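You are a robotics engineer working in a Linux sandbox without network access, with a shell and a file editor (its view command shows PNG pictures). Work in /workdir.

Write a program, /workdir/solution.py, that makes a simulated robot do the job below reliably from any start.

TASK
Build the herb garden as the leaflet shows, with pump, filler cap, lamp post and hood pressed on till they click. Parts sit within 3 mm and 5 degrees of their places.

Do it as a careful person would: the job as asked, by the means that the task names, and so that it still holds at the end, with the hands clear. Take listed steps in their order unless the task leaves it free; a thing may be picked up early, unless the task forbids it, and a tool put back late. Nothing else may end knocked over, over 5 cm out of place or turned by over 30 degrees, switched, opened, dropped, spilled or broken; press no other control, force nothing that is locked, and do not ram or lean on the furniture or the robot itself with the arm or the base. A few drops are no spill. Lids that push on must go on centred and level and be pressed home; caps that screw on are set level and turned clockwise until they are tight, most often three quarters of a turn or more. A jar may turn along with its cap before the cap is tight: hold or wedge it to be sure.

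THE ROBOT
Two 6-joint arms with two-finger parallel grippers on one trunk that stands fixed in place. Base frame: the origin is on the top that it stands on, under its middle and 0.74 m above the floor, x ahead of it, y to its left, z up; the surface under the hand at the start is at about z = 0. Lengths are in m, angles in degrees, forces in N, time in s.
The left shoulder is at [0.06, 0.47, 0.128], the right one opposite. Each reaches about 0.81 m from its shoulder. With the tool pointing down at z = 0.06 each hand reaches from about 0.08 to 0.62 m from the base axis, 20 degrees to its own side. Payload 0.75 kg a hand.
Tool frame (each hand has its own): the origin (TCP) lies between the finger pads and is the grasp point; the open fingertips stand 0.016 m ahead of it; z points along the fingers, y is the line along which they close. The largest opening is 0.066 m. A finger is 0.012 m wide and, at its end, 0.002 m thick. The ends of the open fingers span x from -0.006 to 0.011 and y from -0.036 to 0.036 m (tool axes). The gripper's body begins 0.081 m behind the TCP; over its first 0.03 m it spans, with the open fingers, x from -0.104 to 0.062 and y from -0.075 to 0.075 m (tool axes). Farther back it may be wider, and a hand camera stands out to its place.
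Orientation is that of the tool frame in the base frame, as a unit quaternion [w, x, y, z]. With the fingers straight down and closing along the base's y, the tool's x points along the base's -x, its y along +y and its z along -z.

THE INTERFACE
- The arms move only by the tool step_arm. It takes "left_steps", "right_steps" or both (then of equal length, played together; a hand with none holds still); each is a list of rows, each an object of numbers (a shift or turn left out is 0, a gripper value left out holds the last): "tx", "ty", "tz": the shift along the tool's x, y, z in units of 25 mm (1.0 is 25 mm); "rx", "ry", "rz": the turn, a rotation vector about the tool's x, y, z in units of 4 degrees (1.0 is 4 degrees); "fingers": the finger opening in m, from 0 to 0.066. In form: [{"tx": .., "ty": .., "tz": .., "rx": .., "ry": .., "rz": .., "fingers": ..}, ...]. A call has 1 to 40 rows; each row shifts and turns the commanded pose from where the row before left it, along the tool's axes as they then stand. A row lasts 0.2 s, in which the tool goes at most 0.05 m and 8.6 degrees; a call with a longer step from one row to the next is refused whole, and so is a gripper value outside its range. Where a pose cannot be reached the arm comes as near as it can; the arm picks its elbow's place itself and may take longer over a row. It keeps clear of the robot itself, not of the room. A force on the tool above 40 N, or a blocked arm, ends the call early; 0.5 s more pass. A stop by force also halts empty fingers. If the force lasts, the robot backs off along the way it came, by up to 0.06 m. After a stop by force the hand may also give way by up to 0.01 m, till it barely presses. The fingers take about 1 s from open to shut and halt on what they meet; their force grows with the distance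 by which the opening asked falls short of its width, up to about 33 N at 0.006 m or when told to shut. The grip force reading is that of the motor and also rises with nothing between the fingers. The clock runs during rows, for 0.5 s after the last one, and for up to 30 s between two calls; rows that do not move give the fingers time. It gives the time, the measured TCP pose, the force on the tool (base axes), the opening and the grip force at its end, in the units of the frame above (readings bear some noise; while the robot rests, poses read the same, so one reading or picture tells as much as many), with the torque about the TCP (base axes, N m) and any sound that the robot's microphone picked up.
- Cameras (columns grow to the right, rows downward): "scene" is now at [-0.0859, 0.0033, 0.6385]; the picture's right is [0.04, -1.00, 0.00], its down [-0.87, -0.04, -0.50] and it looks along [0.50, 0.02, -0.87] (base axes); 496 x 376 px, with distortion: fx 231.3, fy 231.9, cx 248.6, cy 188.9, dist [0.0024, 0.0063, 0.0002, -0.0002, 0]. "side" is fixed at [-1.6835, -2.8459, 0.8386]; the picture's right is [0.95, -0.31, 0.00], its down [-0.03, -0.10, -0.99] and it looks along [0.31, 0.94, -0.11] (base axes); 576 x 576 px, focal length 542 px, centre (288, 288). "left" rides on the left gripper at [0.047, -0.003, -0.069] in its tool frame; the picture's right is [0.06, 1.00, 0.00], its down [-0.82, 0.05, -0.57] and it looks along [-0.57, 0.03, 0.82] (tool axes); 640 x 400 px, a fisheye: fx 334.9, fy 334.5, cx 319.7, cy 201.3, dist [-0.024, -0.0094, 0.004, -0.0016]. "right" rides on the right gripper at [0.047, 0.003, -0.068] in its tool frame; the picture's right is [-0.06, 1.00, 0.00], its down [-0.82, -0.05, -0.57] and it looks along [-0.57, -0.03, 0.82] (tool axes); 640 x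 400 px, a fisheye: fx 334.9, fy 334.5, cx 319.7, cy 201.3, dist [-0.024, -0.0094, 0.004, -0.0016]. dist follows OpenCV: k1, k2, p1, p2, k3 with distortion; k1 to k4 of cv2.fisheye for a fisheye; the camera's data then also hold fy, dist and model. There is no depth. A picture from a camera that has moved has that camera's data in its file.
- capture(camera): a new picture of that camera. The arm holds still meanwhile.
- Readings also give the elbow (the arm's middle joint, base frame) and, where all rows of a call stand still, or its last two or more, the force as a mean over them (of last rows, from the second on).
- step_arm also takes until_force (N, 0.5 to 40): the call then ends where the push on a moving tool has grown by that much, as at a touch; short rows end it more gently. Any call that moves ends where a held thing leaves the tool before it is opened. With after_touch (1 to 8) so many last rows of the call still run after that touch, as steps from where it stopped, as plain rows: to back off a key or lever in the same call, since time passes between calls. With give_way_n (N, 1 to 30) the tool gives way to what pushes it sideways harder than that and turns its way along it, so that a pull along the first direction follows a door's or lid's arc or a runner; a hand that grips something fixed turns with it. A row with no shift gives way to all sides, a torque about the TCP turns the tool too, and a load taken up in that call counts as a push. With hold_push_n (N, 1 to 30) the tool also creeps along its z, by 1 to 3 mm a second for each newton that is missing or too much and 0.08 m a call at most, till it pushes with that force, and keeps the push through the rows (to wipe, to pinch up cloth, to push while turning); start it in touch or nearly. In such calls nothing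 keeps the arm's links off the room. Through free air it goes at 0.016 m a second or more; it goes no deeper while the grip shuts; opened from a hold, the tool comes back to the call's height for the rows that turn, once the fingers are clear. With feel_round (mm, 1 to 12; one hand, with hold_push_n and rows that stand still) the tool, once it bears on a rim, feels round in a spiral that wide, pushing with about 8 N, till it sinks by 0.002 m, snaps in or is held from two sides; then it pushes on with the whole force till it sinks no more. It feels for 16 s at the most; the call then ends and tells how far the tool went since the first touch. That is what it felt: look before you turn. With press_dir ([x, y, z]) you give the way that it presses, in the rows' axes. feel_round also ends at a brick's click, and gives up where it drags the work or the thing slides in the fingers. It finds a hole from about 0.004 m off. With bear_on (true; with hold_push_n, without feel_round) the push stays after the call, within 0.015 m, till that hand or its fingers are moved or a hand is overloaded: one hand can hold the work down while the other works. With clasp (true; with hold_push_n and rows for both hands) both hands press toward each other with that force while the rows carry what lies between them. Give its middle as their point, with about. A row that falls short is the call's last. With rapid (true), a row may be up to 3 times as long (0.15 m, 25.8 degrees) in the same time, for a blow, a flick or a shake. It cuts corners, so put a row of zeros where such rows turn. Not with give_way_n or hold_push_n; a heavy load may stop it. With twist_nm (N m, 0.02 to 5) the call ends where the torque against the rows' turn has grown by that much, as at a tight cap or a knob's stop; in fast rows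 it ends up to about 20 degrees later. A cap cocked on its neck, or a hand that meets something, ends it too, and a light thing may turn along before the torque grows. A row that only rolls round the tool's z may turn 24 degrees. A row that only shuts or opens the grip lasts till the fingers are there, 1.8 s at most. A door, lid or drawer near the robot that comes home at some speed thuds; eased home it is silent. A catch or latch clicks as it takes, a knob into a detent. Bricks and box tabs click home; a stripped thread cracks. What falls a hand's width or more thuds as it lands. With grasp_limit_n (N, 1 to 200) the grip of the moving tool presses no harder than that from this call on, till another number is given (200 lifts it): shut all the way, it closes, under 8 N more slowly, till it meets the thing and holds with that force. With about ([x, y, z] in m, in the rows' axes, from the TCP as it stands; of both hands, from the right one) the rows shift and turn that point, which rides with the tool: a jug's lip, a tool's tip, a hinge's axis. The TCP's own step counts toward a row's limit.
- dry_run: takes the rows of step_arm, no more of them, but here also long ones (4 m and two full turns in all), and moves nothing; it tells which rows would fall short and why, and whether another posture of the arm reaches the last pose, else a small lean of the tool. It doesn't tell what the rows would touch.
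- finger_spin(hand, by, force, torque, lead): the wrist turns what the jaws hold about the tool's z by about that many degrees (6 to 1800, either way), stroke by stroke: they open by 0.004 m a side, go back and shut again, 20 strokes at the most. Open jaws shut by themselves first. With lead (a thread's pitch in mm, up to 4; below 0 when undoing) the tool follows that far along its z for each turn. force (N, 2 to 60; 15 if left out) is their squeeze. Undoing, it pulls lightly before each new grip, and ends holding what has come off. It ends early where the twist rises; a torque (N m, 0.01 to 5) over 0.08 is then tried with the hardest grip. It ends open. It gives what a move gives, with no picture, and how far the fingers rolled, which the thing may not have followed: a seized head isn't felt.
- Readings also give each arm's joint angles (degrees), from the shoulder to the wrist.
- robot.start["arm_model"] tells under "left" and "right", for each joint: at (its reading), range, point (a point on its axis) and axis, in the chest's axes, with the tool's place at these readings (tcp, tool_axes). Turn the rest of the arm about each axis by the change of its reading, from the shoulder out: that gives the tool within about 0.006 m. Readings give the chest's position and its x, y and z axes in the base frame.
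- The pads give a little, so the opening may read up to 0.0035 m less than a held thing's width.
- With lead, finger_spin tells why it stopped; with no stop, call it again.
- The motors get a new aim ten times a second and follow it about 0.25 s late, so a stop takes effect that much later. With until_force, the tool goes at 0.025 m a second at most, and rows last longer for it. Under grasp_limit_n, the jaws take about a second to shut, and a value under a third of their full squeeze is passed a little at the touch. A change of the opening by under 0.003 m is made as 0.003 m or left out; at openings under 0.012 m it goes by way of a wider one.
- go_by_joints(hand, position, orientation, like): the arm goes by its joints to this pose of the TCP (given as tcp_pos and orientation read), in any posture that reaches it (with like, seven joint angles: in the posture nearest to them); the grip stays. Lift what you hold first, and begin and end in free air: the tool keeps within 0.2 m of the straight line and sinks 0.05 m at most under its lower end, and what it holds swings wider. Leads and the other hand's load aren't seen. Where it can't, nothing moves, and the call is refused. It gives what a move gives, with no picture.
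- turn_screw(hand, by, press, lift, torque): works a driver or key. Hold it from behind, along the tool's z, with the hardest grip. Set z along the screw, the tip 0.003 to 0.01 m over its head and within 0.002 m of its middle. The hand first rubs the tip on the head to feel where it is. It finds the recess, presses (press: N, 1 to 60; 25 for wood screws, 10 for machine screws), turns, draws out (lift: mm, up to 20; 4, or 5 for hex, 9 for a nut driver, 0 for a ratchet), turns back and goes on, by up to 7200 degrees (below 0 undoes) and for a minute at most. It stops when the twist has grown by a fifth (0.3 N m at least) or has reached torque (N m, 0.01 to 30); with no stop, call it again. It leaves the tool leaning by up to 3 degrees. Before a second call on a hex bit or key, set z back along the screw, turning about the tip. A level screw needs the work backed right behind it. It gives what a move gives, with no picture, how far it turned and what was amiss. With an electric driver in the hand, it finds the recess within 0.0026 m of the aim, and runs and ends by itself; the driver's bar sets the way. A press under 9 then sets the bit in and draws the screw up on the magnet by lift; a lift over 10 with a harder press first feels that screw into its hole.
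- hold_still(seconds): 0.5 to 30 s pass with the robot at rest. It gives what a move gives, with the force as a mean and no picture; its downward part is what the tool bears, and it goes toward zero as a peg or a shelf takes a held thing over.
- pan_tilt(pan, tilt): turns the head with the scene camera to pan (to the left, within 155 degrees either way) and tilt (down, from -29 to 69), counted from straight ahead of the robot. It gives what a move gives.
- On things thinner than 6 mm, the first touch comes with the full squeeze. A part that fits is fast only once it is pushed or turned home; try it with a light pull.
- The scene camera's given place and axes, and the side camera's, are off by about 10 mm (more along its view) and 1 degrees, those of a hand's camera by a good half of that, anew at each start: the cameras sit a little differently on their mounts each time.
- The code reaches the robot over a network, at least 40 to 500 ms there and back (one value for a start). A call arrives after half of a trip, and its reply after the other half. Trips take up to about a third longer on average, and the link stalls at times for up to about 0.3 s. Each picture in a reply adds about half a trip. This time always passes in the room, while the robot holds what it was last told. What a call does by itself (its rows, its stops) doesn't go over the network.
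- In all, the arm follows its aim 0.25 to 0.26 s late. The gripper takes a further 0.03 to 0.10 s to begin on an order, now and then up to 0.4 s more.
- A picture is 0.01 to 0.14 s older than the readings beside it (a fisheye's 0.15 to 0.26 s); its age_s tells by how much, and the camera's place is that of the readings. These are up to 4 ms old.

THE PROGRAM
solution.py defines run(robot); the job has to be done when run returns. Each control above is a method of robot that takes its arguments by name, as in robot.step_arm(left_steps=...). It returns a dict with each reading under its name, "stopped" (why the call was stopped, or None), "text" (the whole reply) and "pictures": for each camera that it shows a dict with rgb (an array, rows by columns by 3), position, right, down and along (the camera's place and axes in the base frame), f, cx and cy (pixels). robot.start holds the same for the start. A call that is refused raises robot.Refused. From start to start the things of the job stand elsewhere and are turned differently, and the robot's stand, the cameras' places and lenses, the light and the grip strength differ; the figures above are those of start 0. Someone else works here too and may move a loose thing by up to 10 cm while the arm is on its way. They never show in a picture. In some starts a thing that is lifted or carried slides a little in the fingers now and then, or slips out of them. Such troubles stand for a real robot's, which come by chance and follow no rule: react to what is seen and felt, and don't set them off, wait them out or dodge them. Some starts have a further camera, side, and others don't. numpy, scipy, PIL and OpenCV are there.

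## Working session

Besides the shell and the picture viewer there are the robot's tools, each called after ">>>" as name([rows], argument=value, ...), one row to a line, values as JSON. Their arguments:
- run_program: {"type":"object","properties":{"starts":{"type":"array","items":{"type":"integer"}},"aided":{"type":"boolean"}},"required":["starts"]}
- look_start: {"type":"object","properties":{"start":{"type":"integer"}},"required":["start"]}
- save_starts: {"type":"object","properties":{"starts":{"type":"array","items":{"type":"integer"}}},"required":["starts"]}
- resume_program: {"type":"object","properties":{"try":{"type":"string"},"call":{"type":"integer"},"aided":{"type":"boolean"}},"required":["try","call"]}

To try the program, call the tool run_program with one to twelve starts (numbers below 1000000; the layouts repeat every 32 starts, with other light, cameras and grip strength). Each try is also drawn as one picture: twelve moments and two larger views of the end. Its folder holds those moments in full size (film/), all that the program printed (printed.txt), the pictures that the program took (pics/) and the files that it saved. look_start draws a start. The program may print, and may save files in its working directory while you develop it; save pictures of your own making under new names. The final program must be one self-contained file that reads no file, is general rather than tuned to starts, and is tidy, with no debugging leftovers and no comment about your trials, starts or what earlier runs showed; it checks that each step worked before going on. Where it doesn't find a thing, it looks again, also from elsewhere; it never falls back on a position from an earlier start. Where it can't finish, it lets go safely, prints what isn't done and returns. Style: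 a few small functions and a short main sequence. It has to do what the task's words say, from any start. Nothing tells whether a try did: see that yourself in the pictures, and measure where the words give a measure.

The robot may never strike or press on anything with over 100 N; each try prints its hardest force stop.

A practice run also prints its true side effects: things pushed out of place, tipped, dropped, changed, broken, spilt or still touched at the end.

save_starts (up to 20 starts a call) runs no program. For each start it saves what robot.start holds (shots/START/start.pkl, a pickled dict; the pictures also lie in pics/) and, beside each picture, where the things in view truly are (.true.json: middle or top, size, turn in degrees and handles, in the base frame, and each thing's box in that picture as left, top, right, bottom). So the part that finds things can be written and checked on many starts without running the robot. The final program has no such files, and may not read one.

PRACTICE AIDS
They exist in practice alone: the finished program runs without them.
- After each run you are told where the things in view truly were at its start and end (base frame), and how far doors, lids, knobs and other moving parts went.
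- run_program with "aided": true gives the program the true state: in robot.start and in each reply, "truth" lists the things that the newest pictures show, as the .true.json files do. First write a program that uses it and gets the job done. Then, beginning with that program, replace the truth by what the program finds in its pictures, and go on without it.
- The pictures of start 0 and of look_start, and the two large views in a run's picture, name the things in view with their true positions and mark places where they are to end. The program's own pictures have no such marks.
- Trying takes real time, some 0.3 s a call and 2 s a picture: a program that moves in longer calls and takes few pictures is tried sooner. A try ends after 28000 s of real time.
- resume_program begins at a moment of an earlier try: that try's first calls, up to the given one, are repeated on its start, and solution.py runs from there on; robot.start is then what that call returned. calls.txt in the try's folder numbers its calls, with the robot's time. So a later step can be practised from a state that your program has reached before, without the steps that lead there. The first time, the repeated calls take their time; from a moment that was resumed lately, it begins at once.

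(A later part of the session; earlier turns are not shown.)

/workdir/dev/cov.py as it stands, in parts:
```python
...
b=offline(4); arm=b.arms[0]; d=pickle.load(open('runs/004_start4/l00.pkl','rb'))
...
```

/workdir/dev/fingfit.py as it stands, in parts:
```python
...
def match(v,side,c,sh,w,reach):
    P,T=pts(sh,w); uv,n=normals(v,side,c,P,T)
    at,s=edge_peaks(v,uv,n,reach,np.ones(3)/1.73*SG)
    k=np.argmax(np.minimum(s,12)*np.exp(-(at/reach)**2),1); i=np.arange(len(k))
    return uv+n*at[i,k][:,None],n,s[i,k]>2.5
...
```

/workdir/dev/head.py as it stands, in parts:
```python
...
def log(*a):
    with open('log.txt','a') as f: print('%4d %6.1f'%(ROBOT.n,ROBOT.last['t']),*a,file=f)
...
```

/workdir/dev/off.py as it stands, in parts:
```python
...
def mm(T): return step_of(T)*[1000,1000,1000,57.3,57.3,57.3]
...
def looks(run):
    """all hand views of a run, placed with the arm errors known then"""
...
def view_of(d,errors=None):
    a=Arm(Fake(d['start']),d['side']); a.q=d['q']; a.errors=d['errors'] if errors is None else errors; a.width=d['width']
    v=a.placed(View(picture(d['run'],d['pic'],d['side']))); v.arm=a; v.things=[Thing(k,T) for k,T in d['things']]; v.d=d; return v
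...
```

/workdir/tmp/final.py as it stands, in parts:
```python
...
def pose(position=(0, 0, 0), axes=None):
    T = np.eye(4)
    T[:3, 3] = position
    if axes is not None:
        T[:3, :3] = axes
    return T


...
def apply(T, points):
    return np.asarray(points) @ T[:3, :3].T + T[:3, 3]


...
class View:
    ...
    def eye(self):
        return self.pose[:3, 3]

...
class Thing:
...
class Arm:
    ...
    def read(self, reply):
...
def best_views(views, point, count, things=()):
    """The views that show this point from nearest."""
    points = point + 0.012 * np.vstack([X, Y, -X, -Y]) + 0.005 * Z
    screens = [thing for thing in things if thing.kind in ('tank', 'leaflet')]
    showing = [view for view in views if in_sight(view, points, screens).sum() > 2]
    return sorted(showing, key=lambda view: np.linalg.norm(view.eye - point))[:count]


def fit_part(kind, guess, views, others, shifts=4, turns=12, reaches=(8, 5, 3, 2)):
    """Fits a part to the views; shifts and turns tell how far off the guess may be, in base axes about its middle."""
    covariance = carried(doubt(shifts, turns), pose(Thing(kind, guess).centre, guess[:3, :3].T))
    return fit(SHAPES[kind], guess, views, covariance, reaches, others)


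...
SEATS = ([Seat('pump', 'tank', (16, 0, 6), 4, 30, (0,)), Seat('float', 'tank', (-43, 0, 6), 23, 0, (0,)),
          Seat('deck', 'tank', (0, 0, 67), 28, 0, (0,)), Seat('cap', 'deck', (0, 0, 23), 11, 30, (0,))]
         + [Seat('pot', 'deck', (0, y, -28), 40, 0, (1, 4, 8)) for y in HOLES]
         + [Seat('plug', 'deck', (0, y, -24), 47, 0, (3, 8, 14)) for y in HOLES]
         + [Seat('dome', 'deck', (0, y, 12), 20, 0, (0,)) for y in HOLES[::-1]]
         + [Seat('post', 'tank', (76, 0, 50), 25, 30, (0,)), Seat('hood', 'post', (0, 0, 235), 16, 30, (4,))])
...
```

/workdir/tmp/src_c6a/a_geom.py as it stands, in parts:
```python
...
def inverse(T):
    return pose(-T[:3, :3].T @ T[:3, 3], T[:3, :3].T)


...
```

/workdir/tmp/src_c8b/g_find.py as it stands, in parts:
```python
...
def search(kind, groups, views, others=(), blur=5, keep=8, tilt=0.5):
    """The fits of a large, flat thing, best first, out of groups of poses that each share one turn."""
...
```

```bash
cd /workdir && sed -n 140,175p src/g_find.py; cat dev/off.py; cat > dev/z1.py <<'E'
import glob,re,numpy as np,sys
rows=[]
for f in sorted(glob.glob('/workdir/runs/02[124]_*/log.txt')):
    kind=None; tot=np.zeros(2)
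    for l in open(f):
        m=re.search(r'===== (\w+)',l)
        if m: kind=m.group(1)
        m=re.match(r' *(\d+) .* base (\w+) ([\d.]+) (\d+) \[(.*)\]',l)
        if m:
            v=np.array(m.group(5).split(),float); sh,c=float(m.group(3)),int(m.group(4))
            if sh>0.5 and c>11:
                tot+=v[:2]; rows.append((f.split('/')[-2],int(m.group(1)),kind,sh,c,v[0],v[1],*tot))
for k in ('pump','float','deck','cap','pot','plug','dome','post'):
    a=np.array([r[3:] for r in rows if r[2]==k]); d=np.hypot(a[:,2],a[:,3])
    print(k,len(a),'rms',a[:,2:4].std(0).round(2),'>2:',(d>2).sum(),'>3:',(d>3).sum(),'>4:',(d>4).sum(),'share',np.percentile(a[:,0],[5,50]).round(2))
for r in rows:
    if np.hypot(r[5],r[6])>2.8: print(r[:7],np.round(r[7:],1))
E
python dev/z1.py
```

```text
    """Fits a part to the views; shifts and turns tell how far off the guess may be, in base axes about its middle."""
    covariance = carried(doubt(shifts, turns), pose(Thing(kind, guess).centre, guess[:3, :3].T))
    return fit(SHAPES[kind], guess, views, covariance, reaches, others)


# Parts with the same outline either way round: the turn between the two ways, the face with a hollow, and rings across that.
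HOLLOWS = {'cap': (shift(z=0.014) @ turn(X, 180), -Z, [circle(radius, 0) for radius in (4, 9, 13, 16)]),
           'deck': (turn(Z, 180), Z, [circle(radius, 12, -43) for radius in (1, 4, 8, 11)])}


def right_way_round(kind, T, views, others):
    """This pose of a part, or the one with the same outline if that has the hollow where the views show it."""
    if kind not in HOLLOWS:
        return T
    over, face, rings = HOLLOWS[kind]

    def hollowness(T):
        points = apply(T, rings)
        shades = [np.log(1 + sample(view.image, view.project(points))) for view in views
                  if angle(view.eye - points[0, 0], T[:3, :3] @ face) < 63
                  and in_sight(view, np.vstack(points), [Thing(kind, T), *others]).all()]
        return sum(min(np.abs(np.diff(shade, axis=0)).mean() - 0.08, 0.08) for shade in shades)

    return max(T, T @ over, key=hollowness)


def levelled(T, z):
    return shift(T[0, 3], T[1, 3], z) @ turn(Z, heading(T[:3, 0]))


def search(kind, groups, views, others=(), blur=5, keep=8, tilt=0.5):
    """The fits of a large, flat thing, best first, out of groups of poses that each share one turn."""
    shape, maps, starts = SHAPES[kind], [view.edge_maps(blur) for view in views], []
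    for poses in groups:
        back = inverse(np.mean(poses, 0))
        support, shown = sum((np.array(edge_support(view, edge_map, shape.seen_from(apply(back, view.eye)), poses))
import pickle,glob,sys,time,copy,json
for _f in sorted(glob.glob('/workdir/src/[a-z]_*.py')): exec(compile(open(_f).read(),_f,'exec'))
np.set_printoptions(precision=2,suppress=True,linewidth=220)
class Fake:
    def __init__(s,n): s.start=pickle.load(open(f'/workdir/shots/{n%32}/start.pkl','rb'))
def mm(T): return step_of(T)*[1000,1000,1000,57.3,57.3,57.3]
def draw(view,things,scale=1.0,label='',crop=None,gamma=0.75,others=()):
    im=(np.clip(view.image/255,0,1)**gamma*255).astype(np.uint8)[:,:,::-1]; im=cv2.resize(im,None,fx=scale,fy=scale,interpolation=cv2.INTER_CUBIC); U=np.zeros((0,2))
    for t in things:
        P=apply(t.pose,edges_in_sight(t.shape,t.pose,view,[o for o in others if o is not t])[0]); u=(view.project(P)+.5)*scale-.5
        if not len(U): U=u
        for x in u: im[max(0,int(round(x[1]))):int(round(x[1]))+1+(scale>1.4),max(0,int(round(x[0]))):int(round(x[0]))+1+(scale>1.4)]=(255,0,255)
    if crop:
        c=U.mean(0).astype(int) if len(U) else np.array([0,0]); im=cv2.copyMakeBorder(im,crop,crop,crop,crop,0)[c[1]+crop//2:c[1]+crop//2+crop,c[0]+crop//2:c[0]+crop//2+crop]
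    im=im[::-1,::-1].copy() if view.fisheye else im.copy()
    cv2.putText(im,label,(5,18),0,0.55,(0,255,255),2); return im
def sheet(ims,cols,out='/workdir/tmp/a.png'):
    h=max(i.shape[0] for i in ims); w=max(i.shape[1] for i in ims); ims=[cv2.copyMakeBorder(i,0,h-i.shape[0],0,w-i.shape[1],0) for i in ims]
    while len(ims)%cols: ims.append(ims[0]*0)
    cv2.imwrite(out,np.vstack([np.hstack(ims[i:i+cols]) for i in range(0,len(ims),cols)]))
from PIL import Image
def picture(run,n,cam):
    d=json.load(open(f'{run}/pics/{n:03d}_{cam}.json')); d['rgb']=np.array(Image.open(f'{run}/pics/{n:03d}_{cam}.png').convert('RGB')); return d
def looks(run):
    """all hand views of a run, placed with the arm errors known then"""
    run=glob.glob(f'/workdir/runs/{run}*')[0]; s=int(run.split('start')[1]); out={}
    with open(run+'/views.pkl','rb') as f:
        while True:
            try: d=pickle.load(f)
            except EOFError: break
            d['run']=run; d['start']=s; out[d['n']]=d
    for side in ('left','right'):
        files=[int(f.split('/')[-1].split('_')[0]) for f in glob.glob(f'{run}/pics/*_{side}.png')]; files=sorted(k for k in files if k); mine=[d for d in out.values() if d['side']==side]
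        for d,k in zip(mine[::-1],files[::-1]): d['pic']=k
    return out
def view_of(d,errors=None):
    a=Arm(Fake(d['start']),d['side']); a.q=d['q']; a.errors=d['errors'] if errors is None else errors; a.width=d['width']
    v=a.placed(View(picture(d['run'],d['pic'],d['side']))); v.arm=a; v.things=[Thing(k,T) for k,T in d['things']]; v.d=d; return v
def load_ck(path,old=False):
    Grip.__new__.__defaults__=(0,)
    class U(pickle.Unpickler):
        def persistent_load(s,p): return None if p=='robot' else globals()[p[1]] if p[0]=='c' else SHAPES[p[1]]
    return U(open(glob.glob('/workdir/runs/'+path)[0],'rb')).load()[1]
def note(*a): pass
pump 72 rms [0.46 0.51] >2: 1 >3: 1 >4: 0 share [0.62 0.7 ]
float 70 rms [0.5  0.44] >2: 0 >3: 0 >4: 0 share [0.85 0.91]
deck 1 rms [0. 0.] >2: 0 >3: 0 >4: 0 share [1. 1.]
cap 72 rms [0.3  0.36] >2: 0 >3: 0 >4: 0 share [0.82 0.9 ]
pot 284 rms [0.37 0.46] >2: 0 >3: 0 >4: 0 share [0.74 0.87]
plug 297 rms [0.43 0.8 ] >2: 10 >3: 5 >4: 1 share [0.72 0.91]
dome 286 rms [0.36 0.49] >2: 2 >3: 0 >4: 0 share [0.56 0.78]
post 90 rms [1.   0.63] >2: 12 >3: 1 >4: 0 share [0.69 0.94]
('021_start103', 624, 'hood', 0.61, 220, np.float64(4.84), np.float64(-2.6)) [ 5.  -1.6]
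('021_start103', 748, 'hood', 0.73, 30, np.float64(-2.41), np.float64(1.43)) [ 4.2 -3.4]
('021_start103', 762, 'hood', 0.85, 40, np.float64(0.38), np.float64(4.03)) [4.5 0.8]
('021_start105', 97, 'pump', 0.79, 80, np.float64(-0.59), np.float64(-3.14)) [-0.6 -3.1]
('021_start96', 367, 'plug', 0.83, 54, np.float64(0.18), np.float64(-3.44)) [ 0.  -3.1]
('021_start96', 430, 'plug', 0.9, 80, np.float64(0.57), np.float64(3.55)) [-0.1  0.2]
('022_start115', 402, 'plug', 0.89, 38, np.float64(-0.57), np.float64(3.75)) [0.1 3.4]
('022_start118', 533, 'post', 0.95, 56, np.float64(2.08), np.float64(2.38)) [1.  1.2]
('024_start130', 586, 'post', 0.79, 58, np.float64(2.8), np.float64(-0.27)) [ 3.6 -0.6]
('024_start136', 373, 'plug', 0.88, 50, np.float64(0.16), np.float64(-2.83)) [-0.5 -3.8]
('024_start136', 375, 'plug', 0.71, 58, np.float64(0.04), np.float64(-5.08)) [-0.5 -8.9]
('024_start136', 470, 'plug', 0.64, 25, np.float64(-0.53), np.float64(3.14)) [-1.  -5.8]
```

```bash
cd /workdir && cat > dev/z2.py <<'E'
exec(open('/workdir/dev/off.py').read())
import re
from multiprocessing import Pool
def one(run):
    L=looks(run); out=[]; kind=None
    for l in open(f'/workdir/runs/{run}/log.txt'):
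        m=re.search(r'===== (\w+)',l)
        if m: kind=m.group(1)
        m=re.match(r' *(\d+) .* base (\w+) ([\d.]+) (\d+) \[(.*)\]',l)
        if m and int(m.group(4))>11 and m.group(2)!='post':
            v=view_of(L[int(m.group(1))]); b=[t for t in v.things if t.kind==m.group(2)][0]; o=[t for t in v.things if t is not b]
            r=[]
            for sh,re_ in (((2,2,.5),(12,8,5,3,2)),((1,1,.5),(12,8,5,3,2)),((1,1,.5),(8,5,3,2)),((.6,.6,.4),(12,8,5,3,2))):
                f=fit_part(b.kind,b.pose,[v],o,sh,(.1,.1,.5),re_); r.append([f.share,f.count,*mm(inverse(b.pose)@f.pose)[:2]])
            out.append((run,int(m.group(1)),kind,np.array(r)))
    return out
runs=[d.split('/')[-1] for d in sorted(glob.glob('/workdir/runs/024_*'))]+['021_start105','021_start96','022_start115','022_start118']
rows=sum(Pool(4).map(one,runs),[])
A=np.array([r[3] for r in rows])
print(len(A),'share',A[:,:,0].mean(0).round(3),'rms',A[:,:,2:].std(0).round(2).tolist())
for r in rows:
    if np.hypot(*r[3][:,2:].T).max()>2.2: print(r[:3],' | '.join('%.2f %d %.1f %.1f'%tuple(x) for x in r[3]))
E
nproc; time python dev/z2.py
```

```text
2
549 share [0.86 0.85 0.85 0.85] rms [[0.53, 0.7], [0.46, 0.48], [0.45, 0.45], [0.39, 0.37]]
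('024_start130', 460, 'plug') 0.98 47 1.4 -1.9 | 0.98 47 1.4 -1.9 | 0.98 47 1.4 -1.9 | 1.00 47 1.3 -1.6
('024_start130', 586, 'post') 0.79 57 2.6 -0.1 | 0.87 31 0.5 -0.1 | 0.87 31 0.5 -0.1 | 0.87 31 0.4 -0.1
('024_start133', 549, 'post') 0.80 59 2.3 0.1 | 0.78 59 1.8 -0.1 | 0.76 55 1.0 0.1 | 0.97 31 0.6 0.0
('024_start134', 390, 'plug') 0.94 64 0.5 -2.3 | 0.85 65 0.6 -0.3 | 0.85 65 0.6 -0.3 | 0.85 65 0.5 -0.1
('024_start134', 514, 'dome') 0.60 100 -0.1 -2.2 | 0.60 100 -0.1 -2.1 | 0.60 100 -0.0 -2.1 | 0.48 99 -0.0 -1.0
('024_start135', 397, 'plug') 0.76 74 0.1 -2.5 | 0.77 73 0.1 -0.8 | 0.77 73 0.1 -0.8 | 0.69 72 0.1 -0.1
('024_start136', 373, 'plug') 0.90 50 0.3 -2.6 | 0.78 50 0.2 -1.2 | 0.74 50 0.1 -0.2 | 0.86 50 0.0 0.1
('024_start136', 375, 'plug') 0.74 58 0.1 -5.0 | 0.63 54 -0.1 0.1 | 0.61 54 -0.1 0.2 | 0.63 54 -0.0 0.1
('024_start136', 470, 'plug') 0.65 26 -0.6 3.5 | 0.40 25 -0.1 0.4 | 0.44 25 -0.1 -0.0 | 0.48 25 -0.0 -0.0
('024_start136', 770, 'post') 0.90 48 2.2 1.8 | 0.85 47 2.1 1.3 | 0.85 47 2.1 1.3 | 0.68 47 1.9 0.7
('021_start105', 97, 'pump') 0.78 80 -0.5 -3.1 | 0.76 80 -0.6 -2.9 | 0.44 80 0.0 0.0 | 0.69 80 -0.8 -2.4
('021_start96', 367, 'plug') 0.83 54 0.4 -3.3 | 0.74 54 0.3 -0.2 | 0.81 52 0.2 0.3 | 0.83 52 0.1 0.2
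('021_start96', 430, 'plug') 0.91 80 0.8 3.8 | 0.92 74 0.8 0.4 | 0.93 74 0.8 0.5 | 0.95 74 0.8 0.1
('021_start96', 543, 'post') 0.70 66 2.3 1.1 | 0.82 65 1.9 1.0 | 0.75 65 1.6 0.9 | 0.69 64 1.2 0.5
('022_start115', 402, 'plug') 0.84 38 -0.5 3.7 | 0.94 31 0.1 0.4 | 0.94 31 0.1 0.4 | 0.94 31 0.1 0.2
('022_start118', 533, 'post') 0.95 56 2.0 2.5 | 0.93 56 1.8 1.9 | 0.93 56 1.8 1.9 | 0.71 56 1.6 1.0
real	0m31.013s
user	0m58.395s
sys	0m1.812s
```

```bash
cd /workdir && sed -n 175,345p src/g_find.py; cat dev/ed.py
```

```text
        support, shown = sum((np.array(edge_support(view, edge_map, shape.seen_from(apply(back, view.eye)), poses))
                              for view, edge_map in zip(views, maps)), np.zeros((2, len(poses))))
        score = support / (shown + 0.3)
        starts += [(score[k], poses[k]) for k in np.argsort(-score)[:2]]
    starts.sort(key=lambda start: -start[0])
    fits = [fit_part(kind, T, views, others, (10, 10, 3), (tilt, tilt, 4), (blur, blur // 2 + 2, 3, 2, 2)) for _, T in starts[:keep]]
    return sorted(fits, key=lambda found: -found.share * found.count ** 0.3)


def level_poses(xs, ys, z, yaws):
    places = np.array([shift(x, y, z) for x in xs for y in ys])
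    return [places @ turn(Z, yaw) for yaw in yaws]


def room_below(kind, T, things):
    """How far a part at this pose floats over what could bear it; below zero if it is sunk into it."""
    points = apply(T, SHAPES[kind].skin)
    return min([points[:, 2].min()] + [thing.shape.distance(apply(inverse(thing.pose), points)).min()
                                       for thing in things if thing.kind in ('board', 'tank', 'deck')])


def dropped(kind, poses, things):
    """The poses let down onto what would bear the part, leaving out those with nothing close below them."""
    falls = ((shift(z=-drop) @ T for drop in np.arange(-0.012, 0.026, 0.002)) for T in poses)
    landed = (next((T for T in fall if room_below(kind, T, things) < 0), None) for fall in falls)
    return [T for T in landed if T is not None]


def at_rest(kind, T):
    """The poses in which a part would stand, or lie along its present bearing, with its middle where it is."""
    part, bearing = Thing(kind, T), heading(T[:3, 2])
    if kind == 'pump':
        turns = [turn(Z, yaw) for yaw in range(0, 180, 20)]
    else:
        turns = [turn(Z, bearing + back) @ turn(Y, tilt) for back, tilt in zip((0, 180), (0, 180))]
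        turns += [turn(Z, bearing + back) @ turn(Y, HANDLING[kind].rests[-1]) for back in (0, 180)]
    return [pose(part.middle) @ R @ pose(-part.centre) for R in turns]


def overlaps(part, things):
    return any(np.linalg.norm(thing.middle - part.middle) < 0.015 for thing in things
               if thing.kind == part.kind or thing.kind in TINTS and thing.middle[2] < 0.06)


def best_fit(kind, guesses, views, others, reach):
    """The best fit of a part from these guesses, and from the poses that look like the best of them."""
    def worth(found):
        return merit(found) - 1e5 * max(0, -0.003 - room_below(kind, found.pose, others))

    found = max((fit_part(kind, T, views, others, reaches=(reach, 7, 5, 3)) for T in guesses), key=worth)
    if found.share < 0.25:
        return found
    guesses = look_alikes(kind, found.pose) + dropped(kind, at_rest(kind, found.pose)[:4 * (kind != 'pump')], others)
    found = max((fit_part(kind, T, views, others, 3, 8, (6, 4, 3, 2)) for T in guesses), key=worth)
    return fit_part(kind, right_way_round(kind, found.pose, views, others), views, others, 2, 5, (3, 2))


def part_at(hull, spot, kinds, views, things):
    """The part of one of these kinds that the lump at this spot turns out to be, or None."""
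    placings = {kind: hull.placings(kind, spot) for kind in kinds}
    shapely = max(found[0][0] for found in placings.values())
    views, best = best_views(views, spot, 5, things), (None, Fit(None, None, 0, 0))
    for tried, reach in ((slice(3), 9), (slice(3, 40, 2), 14)):
        for kind, found in placings.items():
            guesses = dropped(kind, [T for _, T in found[tried]] + at_rest(kind, found[0][1]), things)
            if found[0][0] > max(0.15, shapely - 0.3) and guesses:
                fitted = best_fit(kind, guesses, views, things, reach)
                best = max(best, (kind, fitted), key=lambda item: merit(item[1]))
                note('cand', kind, reach, spot * 1000, found[0][0], fitted.share, fitted.count, angle(fitted.pose[:3, 2], Z))
        if best[1].share > 0.68 or shapely < 0.65:
            break
    part = best[1].share > 0.5 and Thing(best[0], best[1].pose)
    return part if part and not overlaps(part, things) else None


def dark_spots(views, things, low, high, heights):
    """The places where something small and dark lies flat, apart from the known things; the plainest first."""
    xs, ys, spots = np.arange(low[0], high[0], CELL), np.arange(low[1], high[1], CELL), []
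    for z in heights:
        grid = np.stack(np.meshgrid(xs, ys, z), -1).reshape(-1, 3)
        dark = agreement(grid, views)[DARK].reshape(len(ys), len(xs))
        plain = gaussian_filter(dark, 1.5) - gaussian_filter(dark, 5)
        peaks = ((plain == maximum_filter(plain, 9)) & (plain > 0.1)).ravel()
        spots += [(value, spot) for value, spot in zip(plain.ravel()[peaks], grid[peaks]) if all(
            thing.shape.distance(apply(inverse(thing.pose), spot)) > (thing.kind != 'board') * 0.008 for thing in things)]
    return [spot for _, spot in sorted(spots, key=lambda item: -item[0])]


def post_in(views, things, low, high):
    """The post, lying or else leaning, found by its black tenon, or None."""
    for heights, tilts, rolls in (((0.01, 0.03), (86, 90, 94), [0]), ((0.01, 0.03, 0.07, 0.11, 0.14), range(54, 127, 4), [0, 90])):
        for spot in dark_spots(views, things, low, high, heights)[:12]:
            groups = [[pose(spot - 0.002 * Z) @ turn(Z, yaw) @ turn(Y, tilt) @ turn(Z, roll) @ shift(z=-0.0125) for tilt in tilts]
                      for yaw in range(0, 360, 3) for roll in rolls]
            found = search('post', groups, best_views(views, spot, 4, things), things, 15, 3, 2)[0]
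            found = fit_part('post', found.pose, best_views(views, Thing('post', found.pose).middle, 8, things), things)
            note('post?', spot * 1000, found.share, found.count)
            if found.share > 0.55 and found.count > 400:
                return Thing('post', found.pose)
    return None


def hood_in(hull, views, things):
    """The hood, found by its long green stripe, or None."""
    points = hull.points[hull.values[GREEN] > 0.3]
    if len(points) < 30:
        return None
    pairs = points[np.random.default_rng(0).integers(len(points), size=(300, 2))]
    lines = [points[np.linalg.norm(np.cross(points - a, unit(b - a)), axis=1) < 0.01] for a, b in pairs if (a != b).any()]
    stripe = max(lines, key=lambda line: len(np.unique(np.round(np.linalg.norm(line - line[0], axis=1) / 0.01))))
    along = np.linalg.svd(stripe - stripe.mean(0), full_matrices=False)[2][0]
    spans = (stripe - stripe.mean(0)) @ along
    middle = stripe.mean(0) + along * (spans.min() + spans.max()) / 2
    for tilts in (range(-20, 21, 5), range(-100, 101, 5)):
        groups = [[frame(middle - drop * Z + slide * along, Z - along[2] * along, way * along) @ turn(Y, tilt) @ shift(0.076, 0, -0.015)
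                   for drop in (0, 0.006, 0.012) for slide in (-0.01, 0, 0.01)] for way in (1, -1) for tilt in tilts]
        found = search('hood', groups, best_views(views, middle, 4, things), things, 11, 4, 3)[0]
        found = fit_part('hood', found.pose, best_views(views, middle, 8, things), things, 3, 3)
        if found.share > 0.45:
            return Thing('hood', found.pose)
    return None


def parts_in(views, things, wanted, low, high):
    """Those of the wanted parts (a list of kinds) that the views show within this box of space."""
    hull, wanted, known = Hull(views, things, low, high), list(wanted), list(things)

    def accept(part):
        if part:
            known.append(part)
            wanted.remove(part.kind)
            hull.clear(part, 0.009)

    if 'hood' in wanted:
        accept(hood_in(hull, views, known))
    for tint in (RED, GREEN, PALE, DARK):
        for _ in range(60):
            kinds = [kind for kind in TINTS if TINTS[kind] == tint and kind in wanted]
            spot, fullness = hull.lump(tint)
            if fullness < 0.15 or not kinds:
                break
            part = part_at(hull, spot, kinds, views, known)
            accept(part)
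            hull.keep(np.linalg.norm(hull.points - spot, axis=1) > (0.01 if part else 0.028))
    if 'post' in wanted:
        accept(post_in(views, known, low, high))
    return known[len(things):]


def deck_in(views, things, low, high):
    """The deck within this box of space, lying level or else leaning on the tank, in a list; empty if it is not there."""
    low, high = np.maximum(low, (0.1, -0.3, 0)), np.minimum(high, (0.6, 0.3, 1))
    xs, ys = np.arange(low[0], high[0], 0.012), np.arange(low[1], high[1], 0.012)
    near = best_views(views, np.r_[(low + high)[:2] / 2, 0.1], 3)
    if not (near and len(xs) and len(ys)):
        return []
    places = np.array([shift(x, y, z) for x in xs for y in ys if abs(y) < 0.13 for z in np.arange(0.03, 0.11, 0.012)] or [shift()])
    leaning = (places @ turn(Z, yaw) @ turn(Y, tilt) for yaw in range(-16, 17, 4) for tilt in range(-70, 71, 7))
    for groups, tilt in ((level_poses(xs, ys, BOARD_TOP, range(-88, 92, 4)), 0.5), (leaning, 4)):
        found = search('deck', groups, near, things, 17, 6, tilt)[0]
        found = fit_part('deck', found.pose, best_views(views, Thing('deck', found.pose).middle, 6, things), things, 3, 2)
        note('deck?', found.share, found.count, mm(found.pose))
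        if found.share > 0.55:
            return [Thing('deck', right_way_round('deck', found.pose, views, things))]
    return []
def sub(f,a,b,n=None):
    import glob
    f=glob.glob('/workdir/src/%s_*.py'%f)[0] if len(f)==1 else f
    s=open(f).read(); assert a in s,(f,a); assert n or s.count(a)==1,(f,a,s.count(a)); open(f,'w').write(s.replace(a,b))
def between(f,a,b,new):
    import glob
    f=glob.glob('/workdir/src/%s_*.py'%f)[0] if len(f)==1 else f
    s=open(f).read(); i=s.index(a); j=s.index(b,i) if b else len(s); open(f,'w').write(s[:i]+new+s[j:])
```

```bash
cd /workdir && cp -r src tmp/src_c9a && cat > dev/z3.py <<'E'
exec(open('/workdir/dev/off.py').read())
import re
for run in sorted(glob.glob('/workdir/runs/02[24]_*')):
    run=run.split('/')[-1]; L=None
    for l in open(f'/workdir/runs/{run}/log.txt'):
        m=re.match(r' *(\d+) .* garden deck',l)
        if not m: continue
        n=int(m.group(1)); L=L or looks(run); ns=sorted(k for k in L if n-13<=k<=n)[-6:]
        V=[view_of(L[k]) for k in ns]; things=V[-1].things; deck=[t for t in things if t.kind=='deck'][0]
        near=best_views(V,deck.middle,5); o=[t for t in things if t is not deck]
        if not near: continue
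        fs=[fit_part('deck',deck.pose,near,o,(3,3,.5),(.1,.1,1),r) for r in ((8,5,3,2),(16,12,8,5,3,2))]
        ch=fs[1].pose@inverse(deck.pose) if fs[1].share>.5 and fs[1].count>200 else np.eye(4)
        built=[t for t in things if t.kind in('tank','deck') or np.abs(apply(inverse(deck.pose),t.middle)[:2]/[.06,.16]).max()<1]
        for t in built: t.pose=ch@t.pose
        s=''
        for seat in SEATS[3:16]:
            T=deck.pose@pose(np.array(seat.place)/1000); p=Thing(seat.kind,T)
            have=[t for t in things if t.kind==seat.kind and np.linalg.norm(t.middle-p.middle)<.01]
            if seat.kind=='plug' and sum(t.kind=='pot' for t in built)<4 or seat.kind=='dome' and sum(t.kind=='plug' for t in built)<4: continue
            f=fit_part(seat.kind,T,best_views(V,p.middle,5),[t for t in things if t not in have],1,2,(5,3,2))
            if f.count>100: s+=' %s%s %.2f/%d'%('+' if have else '-',seat.kind[:2],f.share,f.count)
        print(run,n,' | '.join('%.2f %d %s'%(f.share,f.count,mm(inverse(ch)@deck.pose)[:0].tolist() or np.round((f.pose[:2,3]-(inverse(ch)@deck.pose)[:2,3])*1000,1)) for f in fs),s)
E
time python dev/z3.py
```

```text
022_start112 261 0.79 1034 [-0.1 -0.2] | 0.79 1034 [-0.1 -0.2]  +ca 0.81/442 -po 0.10/321 -po 0.07/458 -po 0.10/360 -po 0.14/428
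022_start112 606 0.87 240 [-0.7 -1.1] | 0.87 240 [-0.7 -1.1]  +ca 0.85/253 +do 0.81/234 +do 0.76/381 +do 0.81/477 +do 0.79/254
022_start112 618 0.75 702 [0.5 0.7] | 0.76 702 [0.5 0.7]  +ca 0.87/562 +do 0.75/406 +do 0.69/403 +do 0.86/818 +do 0.74/843
022_start112 632 0.83 530 [-0.6 -0.4] | 0.83 530 [-0.6 -0.4]  +ca 0.82/350 +do 0.80/817 +do 0.82/670 +do 0.82/537 +do 0.76/481
022_start113 450 0.77 265 [ 0.4 -0.3] | 0.77 265 [ 0.4 -0.3]  +ca 0.77/196 +po 0.49/128 +po 0.71/132 +po 0.83/127 -pl 0.41/125 -pl 0.32/114 -pl 0.20/116 -pl 0.39/115
022_start113 480 0.79 736 [-0.1  0. ] | 0.80 735 [-0.1  0. ]  +ca 0.89/546 +po 0.78/448 +po 0.80/375 +po 0.82/291 +po 0.92/257 -pl 0.22/340 -pl 0.14/328 -pl 0.22/246 -pl 0.19/204
022_start113 567 0.75 603 [-1.6 -2. ] | 0.75 605 [-1.6 -2.1]  +ca 0.90/586 +po 0.89/156 +po 0.78/396 +po 0.73/494 +pl 0.77/184 +pl 0.84/340 -pl 0.20/340
022_start113 787 0.62 627 [-1.1 -0.6] | 0.62 626 [-1.1 -0.6]  +ca 0.60/448 +do 0.79/397 +do 0.66/591 +do 0.73/776 +do 0.74/758
022_start114 577 1.00 39 [-0.5 -0.2] | 1.00 39 [-0.5 -0.2] 
022_start114 630 0.92 338 [-0.3  0.8] | 0.92 338 [-0.3  0.8]  +ca 0.89/308 +po 0.70/319 +po 0.74/351 +pl 0.84/272 +pl 0.76/321 -do 0.27/720 -do 0.23/671 -do 0.16/140 -do 0.34/113
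022_start114 715 0.92 385 [-0.8 -0.6] | 0.92 385 [-0.8 -0.6]  +ca 0.89/226 +do 0.77/757 +do 0.75/420 +do 0.67/262 -do 0.34/267
022_start114 774 0.86 692 [0.9 1. ] | 0.86 692 [0.9 1. ]  +ca 0.87/586 +do 0.78/544 +do 0.81/493 +do 0.88/847 +do 0.88/781
022_start114 787 0.86 604 [-0.2 -0.2] | 0.86 604 [-0.2 -0.2]  +ca 0.85/535 +do 0.78/843 +do 0.85/796 +do 0.79/690 +do 0.70/442
022_start114 800 0.82 317 [-1.   0.5] | 0.82 317 [-1.   0.5]  +ca 0.88/220 +do 0.66/209 +do 0.70/252 +do 0.75/334 +do 0.72/405
022_start114 877 0.82 573 [-1.4 -0.6] | 0.82 573 [-1.4 -0.6]  +ca 0.69/521 +do 0.67/538 +do 0.66/654 +do 0.64/722 +do 0.81/310
022_start115 201 0.92 1260 [ 0.5 -0.5] | 0.92 1260 [ 0.5 -0.5]  -ca 0.28/449 -po 0.18/384 -po 0.07/401 -po 0.08/488 -po 0.12/241
022_start115 464 0.83 395 [ 0.6 -2.4] | 0.84 395 [ 0.6 -2.4]  +ca 0.90/357 +po 0.87/213 +po 0.81/233 +po 0.75/351 +po 0.79/389 +pl 0.73/263 +pl 0.83/253 +pl 0.83/322 +pl 0.83/340 -do 0.22/855 -do 0.24/689 -do 0.23/436 -do 0.31/477
022_start115 593 0.79 600 [0.7 0.7] | 0.79 600 [0.7 0.7]  +ca 0.78/585 +do 0.84/258 +do 0.61/436 +do 0.93/711 +do 0.77/828
022_start115 606 0.84 683 [-1.   0.4] | 0.84 683 [-1.   0.4]  +ca 0.80/184 +do 0.79/746 +do 0.81/669 +do 0.76/371 +do 0.76/312
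022_start115 620 0.82 298 [0.8 0.4] | 0.85 296 [ 0.8 -2.5]  +ca 0.81/297 +do 0.55/201 +do 0.72/351 +do 0.76/400 +do 0.68/487
022_start117 215 0.88 265 [ 0.4 -1. ] | 0.88 265 [ 0.4 -1. ]  -ca 0.21/119 -po 0.30/102 -po 0.27/104
022_start117 270 0.80 867 [-0.4  0.2] | 0.80 867 [-0.4  0.2]  +ca 0.79/412 -po 0.13/451 -po 0.10/440 -po 0.17/172 -po 0.14/208
022_start117 580 0.94 382 [ 0.2 -0.5] | 0.94 382 [ 0.2 -0.5]  +ca 0.89/298 +do 0.76/531 +do 0.81/483 +do 0.77/759 +do 0.84/860
022_start117 594 0.87 580 [-0.6 -1.1] | 0.87 580 [-0.6 -1.1]  +ca 0.85/564 +do 0.73/723 +do 0.80/780 +do 0.73/450 +do 0.74/229
022_start117 605 0.81 554 [0.2 1.4] | 0.81 554 [0.2 1.4]  +ca 0.71/545 +do 0.68/395 +do 0.81/364 +do 0.80/632 +do 0.89/262
022_start118 304 0.81 280 [-0.3 -1.6] | 0.81 280 [-0.3 -1.6]  +ca 0.76/241 +po 0.69/155 +po 0.84/239 +po 0.86/273 -pl 0.33/144 -pl 0.57/129 -pl 0.10/207 -pl 0.35/210
022_start118 332 0.87 255 [-0.7  0.7] | 0.87 255 [-0.7  0.7]  +ca 0.87/241 +po 0.85/447 +po 0.84/344 +po 0.70/422 +po 0.89/130 -pl 0.17/309 -pl 0.16/279 -pl 0.32/284 -pl 0.31/121
022_start118 581 1.00 8 [0.3 0. ] | 1.00 8 [0.3 0. ]  +do 0.71/163
022_start118 593 0.83 610 [-1.7 -0.5] | 0.83 610 [-1.7 -0.6]  +ca 0.88/568 +do 0.71/245 +do 0.68/348 +do 0.85/813 +do 0.77/791
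022_start118 607 0.86 522 [ 0.4 -0.5] | 0.86 522 [ 0.4 -0.5]  +ca 0.81/230 +do 0.80/845 +do 0.80/768 +do 0.77/241 +do 0.74/172
022_start120 234 0.79 813 [ 0.4 -0.1] | 0.80 813 [ 0.4 -0.1]  -ca 0.27/578 -po 0.09/401 -po 0.04/225
022_start120 289 0.88 1099 [ 0.1 -0.4] | 0.88 1099 [ 0.1 -0.5]  +ca 0.86/451 -po 0.18/423 -po 0.10/344 -po 0.10/403 -po 0.06/477
022_start120 645 0.81 692 [0.5 1.3] | 0.81 692 [0.5 1.3]  +ca 0.83/370 +do 0.75/485 +do 0.75/564 +do 0.77/702 +do 0.72/834
022_start120 659 0.95 617 [-0.1 -0.7] | 0.95 617 [-0.1 -0.7]  +ca 0.87/566 +do 0.80/820 +do 0.84/811 +do 0.78/436 +do 0.73/287
022_start120 677 0.72 220 [-0.2  1.1] | 0.72 220 [-0.1  1.1]  +do 0.67/158 +do 0.52/185 +do 0.71/329 +do 0.79/544
022_start120 690 0.66 445 [ 0.1 -0.8] | 0.66 445 [ 0.1 -0.8]  +ca 0.86/506 +do 0.74/796 +do 0.79/813 +do 0.77/600 +do 0.67/464
022_start120 707 0.83 436 [1.1 0.5] | 0.83 436 [1.1 0.5]  +ca 0.85/444 +do 0.77/195 +do 0.73/389 +do 0.79/347 +do 0.81/724
022_start120 742 0.77 86 [ 0.7 -3.7] | 0.77 86 [ 0.7 -3.7] 
022_start121 400 0.77 737 [-0.2 -2.1] | 0.77 738 [-0.2 -2.1]  +ca 0.81/462 +po 0.80/374 +po 0.80/366 +po 0.77/239 +po 0.81/256 -pl 0.14/217 -pl 0.23/305 -pl 0.26/196 -pl 0.22/156
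022_start121 718 0.85 143 [-2.8 -0.5] | 0.85 143 [-2.8 -0.5]  +ca 0.93/143 +do 0.74/187 +do 0.69/329 +do 0.68/538
022_start121 732 0.86 536 [-1.1 -2.5] | 0.86 539 [-1.1 -2.5]  +ca 0.88/542 +do 0.75/690 +do 0.76/696 +do 0.81/431 +do 0.89/116
022_start121 762 0.90 563 [0.9 0.3] | 0.90 563 [0.9 0.3]  +ca 0.80/547 +do 0.73/768 +do 0.71/815 +do 0.80/261
022_start121 781 0.81 526 [0.7 0.8] | 0.81 526 [0.7 0.8]  +ca 0.78/198 +do 0.78/238 +do 0.76/309 +do 0.71/665 +do 0.43/819
022_start121 796 0.71 589 [0.3 1. ] | 0.71 589 [0.3 1. ]  +ca 0.79/587 +do 0.69/455 +do 0.62/658 +do 0.73/825 +do 0.49/708
022_start122 487 0.87 682 [-0.2 -1.3] | 0.87 682 [-0.2 -1.3]  +ca 0.87/171 +po 0.78/143 +po 0.83/138 +po 0.75/332 +po 0.24/440 +pl 0.71/156 +pl 0.72/129 +pl 0.82/280 +pl 0.10/258 -do 0.72/604 -do 0.21/697 -do 0.27/257 -do 0.31/318
022_start122 586 0.83 745 [0.5 0.6] | 0.82 745 [0.5 0.6]  +ca 0.83/320 +do 0.77/520 +do 0.78/559 +do 0.82/624 +do 0.79/688
022_start122 599 0.87 612 [-0.2 -0.3] | 0.87 613 [-0.2 -0.3]  +ca 0.86/570 +do 0.75/801 +do 0.81/814 +do 0.76/376 +do 0.68/302
022_start122 613 0.79 409 [-0.1 -0.1] | 0.79 408 [-0.1 -0.1]  +ca 0.88/451 +do 0.84/374 +do 0.72/476 +do 0.81/228 +do 0.74/511
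022_start123 224 0.88 1143 [ 0.2 -0. ] | 0.88 1143 [ 0.2 -0. ]  -ca 0.35/361 -po 0.22/191 -po 0.08/442 -po 0.12/360 -po 0.09/340
022_start123 461 0.91 430 [ 0.6 -1.6] | 0.91 430 [ 0.6 -1.6]  +ca 0.90/360 +po 0.92/222 +po 0.81/259 +po 0.76/393 +po 0.73/392 +pl 0.84/245 +pl 0.81/223 +pl 0.87/345 +pl 0.81/340 -do 0.22/755 -do 0.19/704 -do 0.22/421 -do 0.25/473
022_start123 612 0.70 234 [-1.3 -2.4] | 0.67 235 [-1.3 -2.6]  +do 0.62/266 +do 0.64/324 +do 0.73/186 +do 0.68/247
022_start123 624 0.81 642 [1.2 2.3] | 0.83 638 [1.2 2.5]  +ca 0.87/318 +do 0.77/362 +do 0.74/501 +do 0.80/706 +do 0.79/818
022_start123 637 0.92 600 [-1.3 -1. ] | 0.90 601 [-1.4 -1. ]  +ca 0.90/573 +do 0.82/776 +do 0.82/829 +do 0.73/409 +do 0.68/388
022_start125 260 0.84 904 [-1.6 -0.6] | 0.84 903 [-1.6 -0.6]  +ca 0.87/548 -po 0.20/410 -po 0.15/303 -po 0.13/482
022_start125 372 0.90 109 [ 0.6 -1.6] | 0.89 109 [ 0.7 -1.6]  -po 0.13/159
022_start125 562 0.88 234 [-0.9  0.2] | 0.89 234 [-0.9  0.2]  +ca 0.88/347 +po 0.86/344 +po 0.90/315 +pl 0.74/280 +pl 0.74/288 +do 0.80/182 +do 0.79/301 -do 0.15/515 -do 0.23/648
022_start125 629 0.87 682 [0.1 0.3] | 0.87 682 [0.1 0.3]  +ca 0.90/496 +do 0.77/534 +do 0.79/557 +do 0.84/823 +do 0.83/826
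022_start125 643 0.92 561 [-0.7 -0.9] | 0.92 561 [-0.7 -0.9]  +ca 0.90/574 +do 0.79/662 +do 0.79/714 +do 0.81/360 +do 0.73/268
022_start125 656 0.71 322 [0.2 0.8] | 0.71 319 [0.5 0.8]  +ca 0.88/158 +do 0.55/105 +do 0.71/123 +do 0.78/305 +do 0.73/393
024_start128 362 0.88 138 [-2.5  0.3] | 0.88 138 [-2.5  0.3]  +ca 0.72/122
024_start129 228 0.88 1095 [-0.1 -0. ] | 0.88 1095 [-0.1 -0. ]  +ca 0.83/577 -po 0.09/442 -po 0.09/490 -po 0.08/439 -po 0.08/315
024_start133 244 0.90 236 [-0.7  0.1] | 0.90 236 [-0.7  0.1]  +ca 0.85/122 -po 0.28/104 -po 0.21/104
024_start134 305 0.93 104 [-0.7  0.5] | 0.93 104 [-0.7  0.5]  +ca 0.79/102
024_start136 398 0.66 634 [-0.6  1.3] | 0.77 774 [-0.7  8.3]  +ca 0.89/578 +po 0.61/361 +po 0.74/346 +po 0.86/191 +po 0.95/130 +pl 0.81/345 +pl 0.88/338 -pl 0.26/204
024_start137 393 0.87 458 [-0.4 -1.2] | 0.87 458 [-0.4 -1.2]  +ca 0.87/328 +po 0.80/201 +po 0.80/167 +po 0.86/282 +po 0.85/404 +pl 0.71/188 +pl 0.69/163 +pl 0.73/190 -pl 0.13/306
real	0m40.606s
user	0m39.602s
sys	0m0.716s
```

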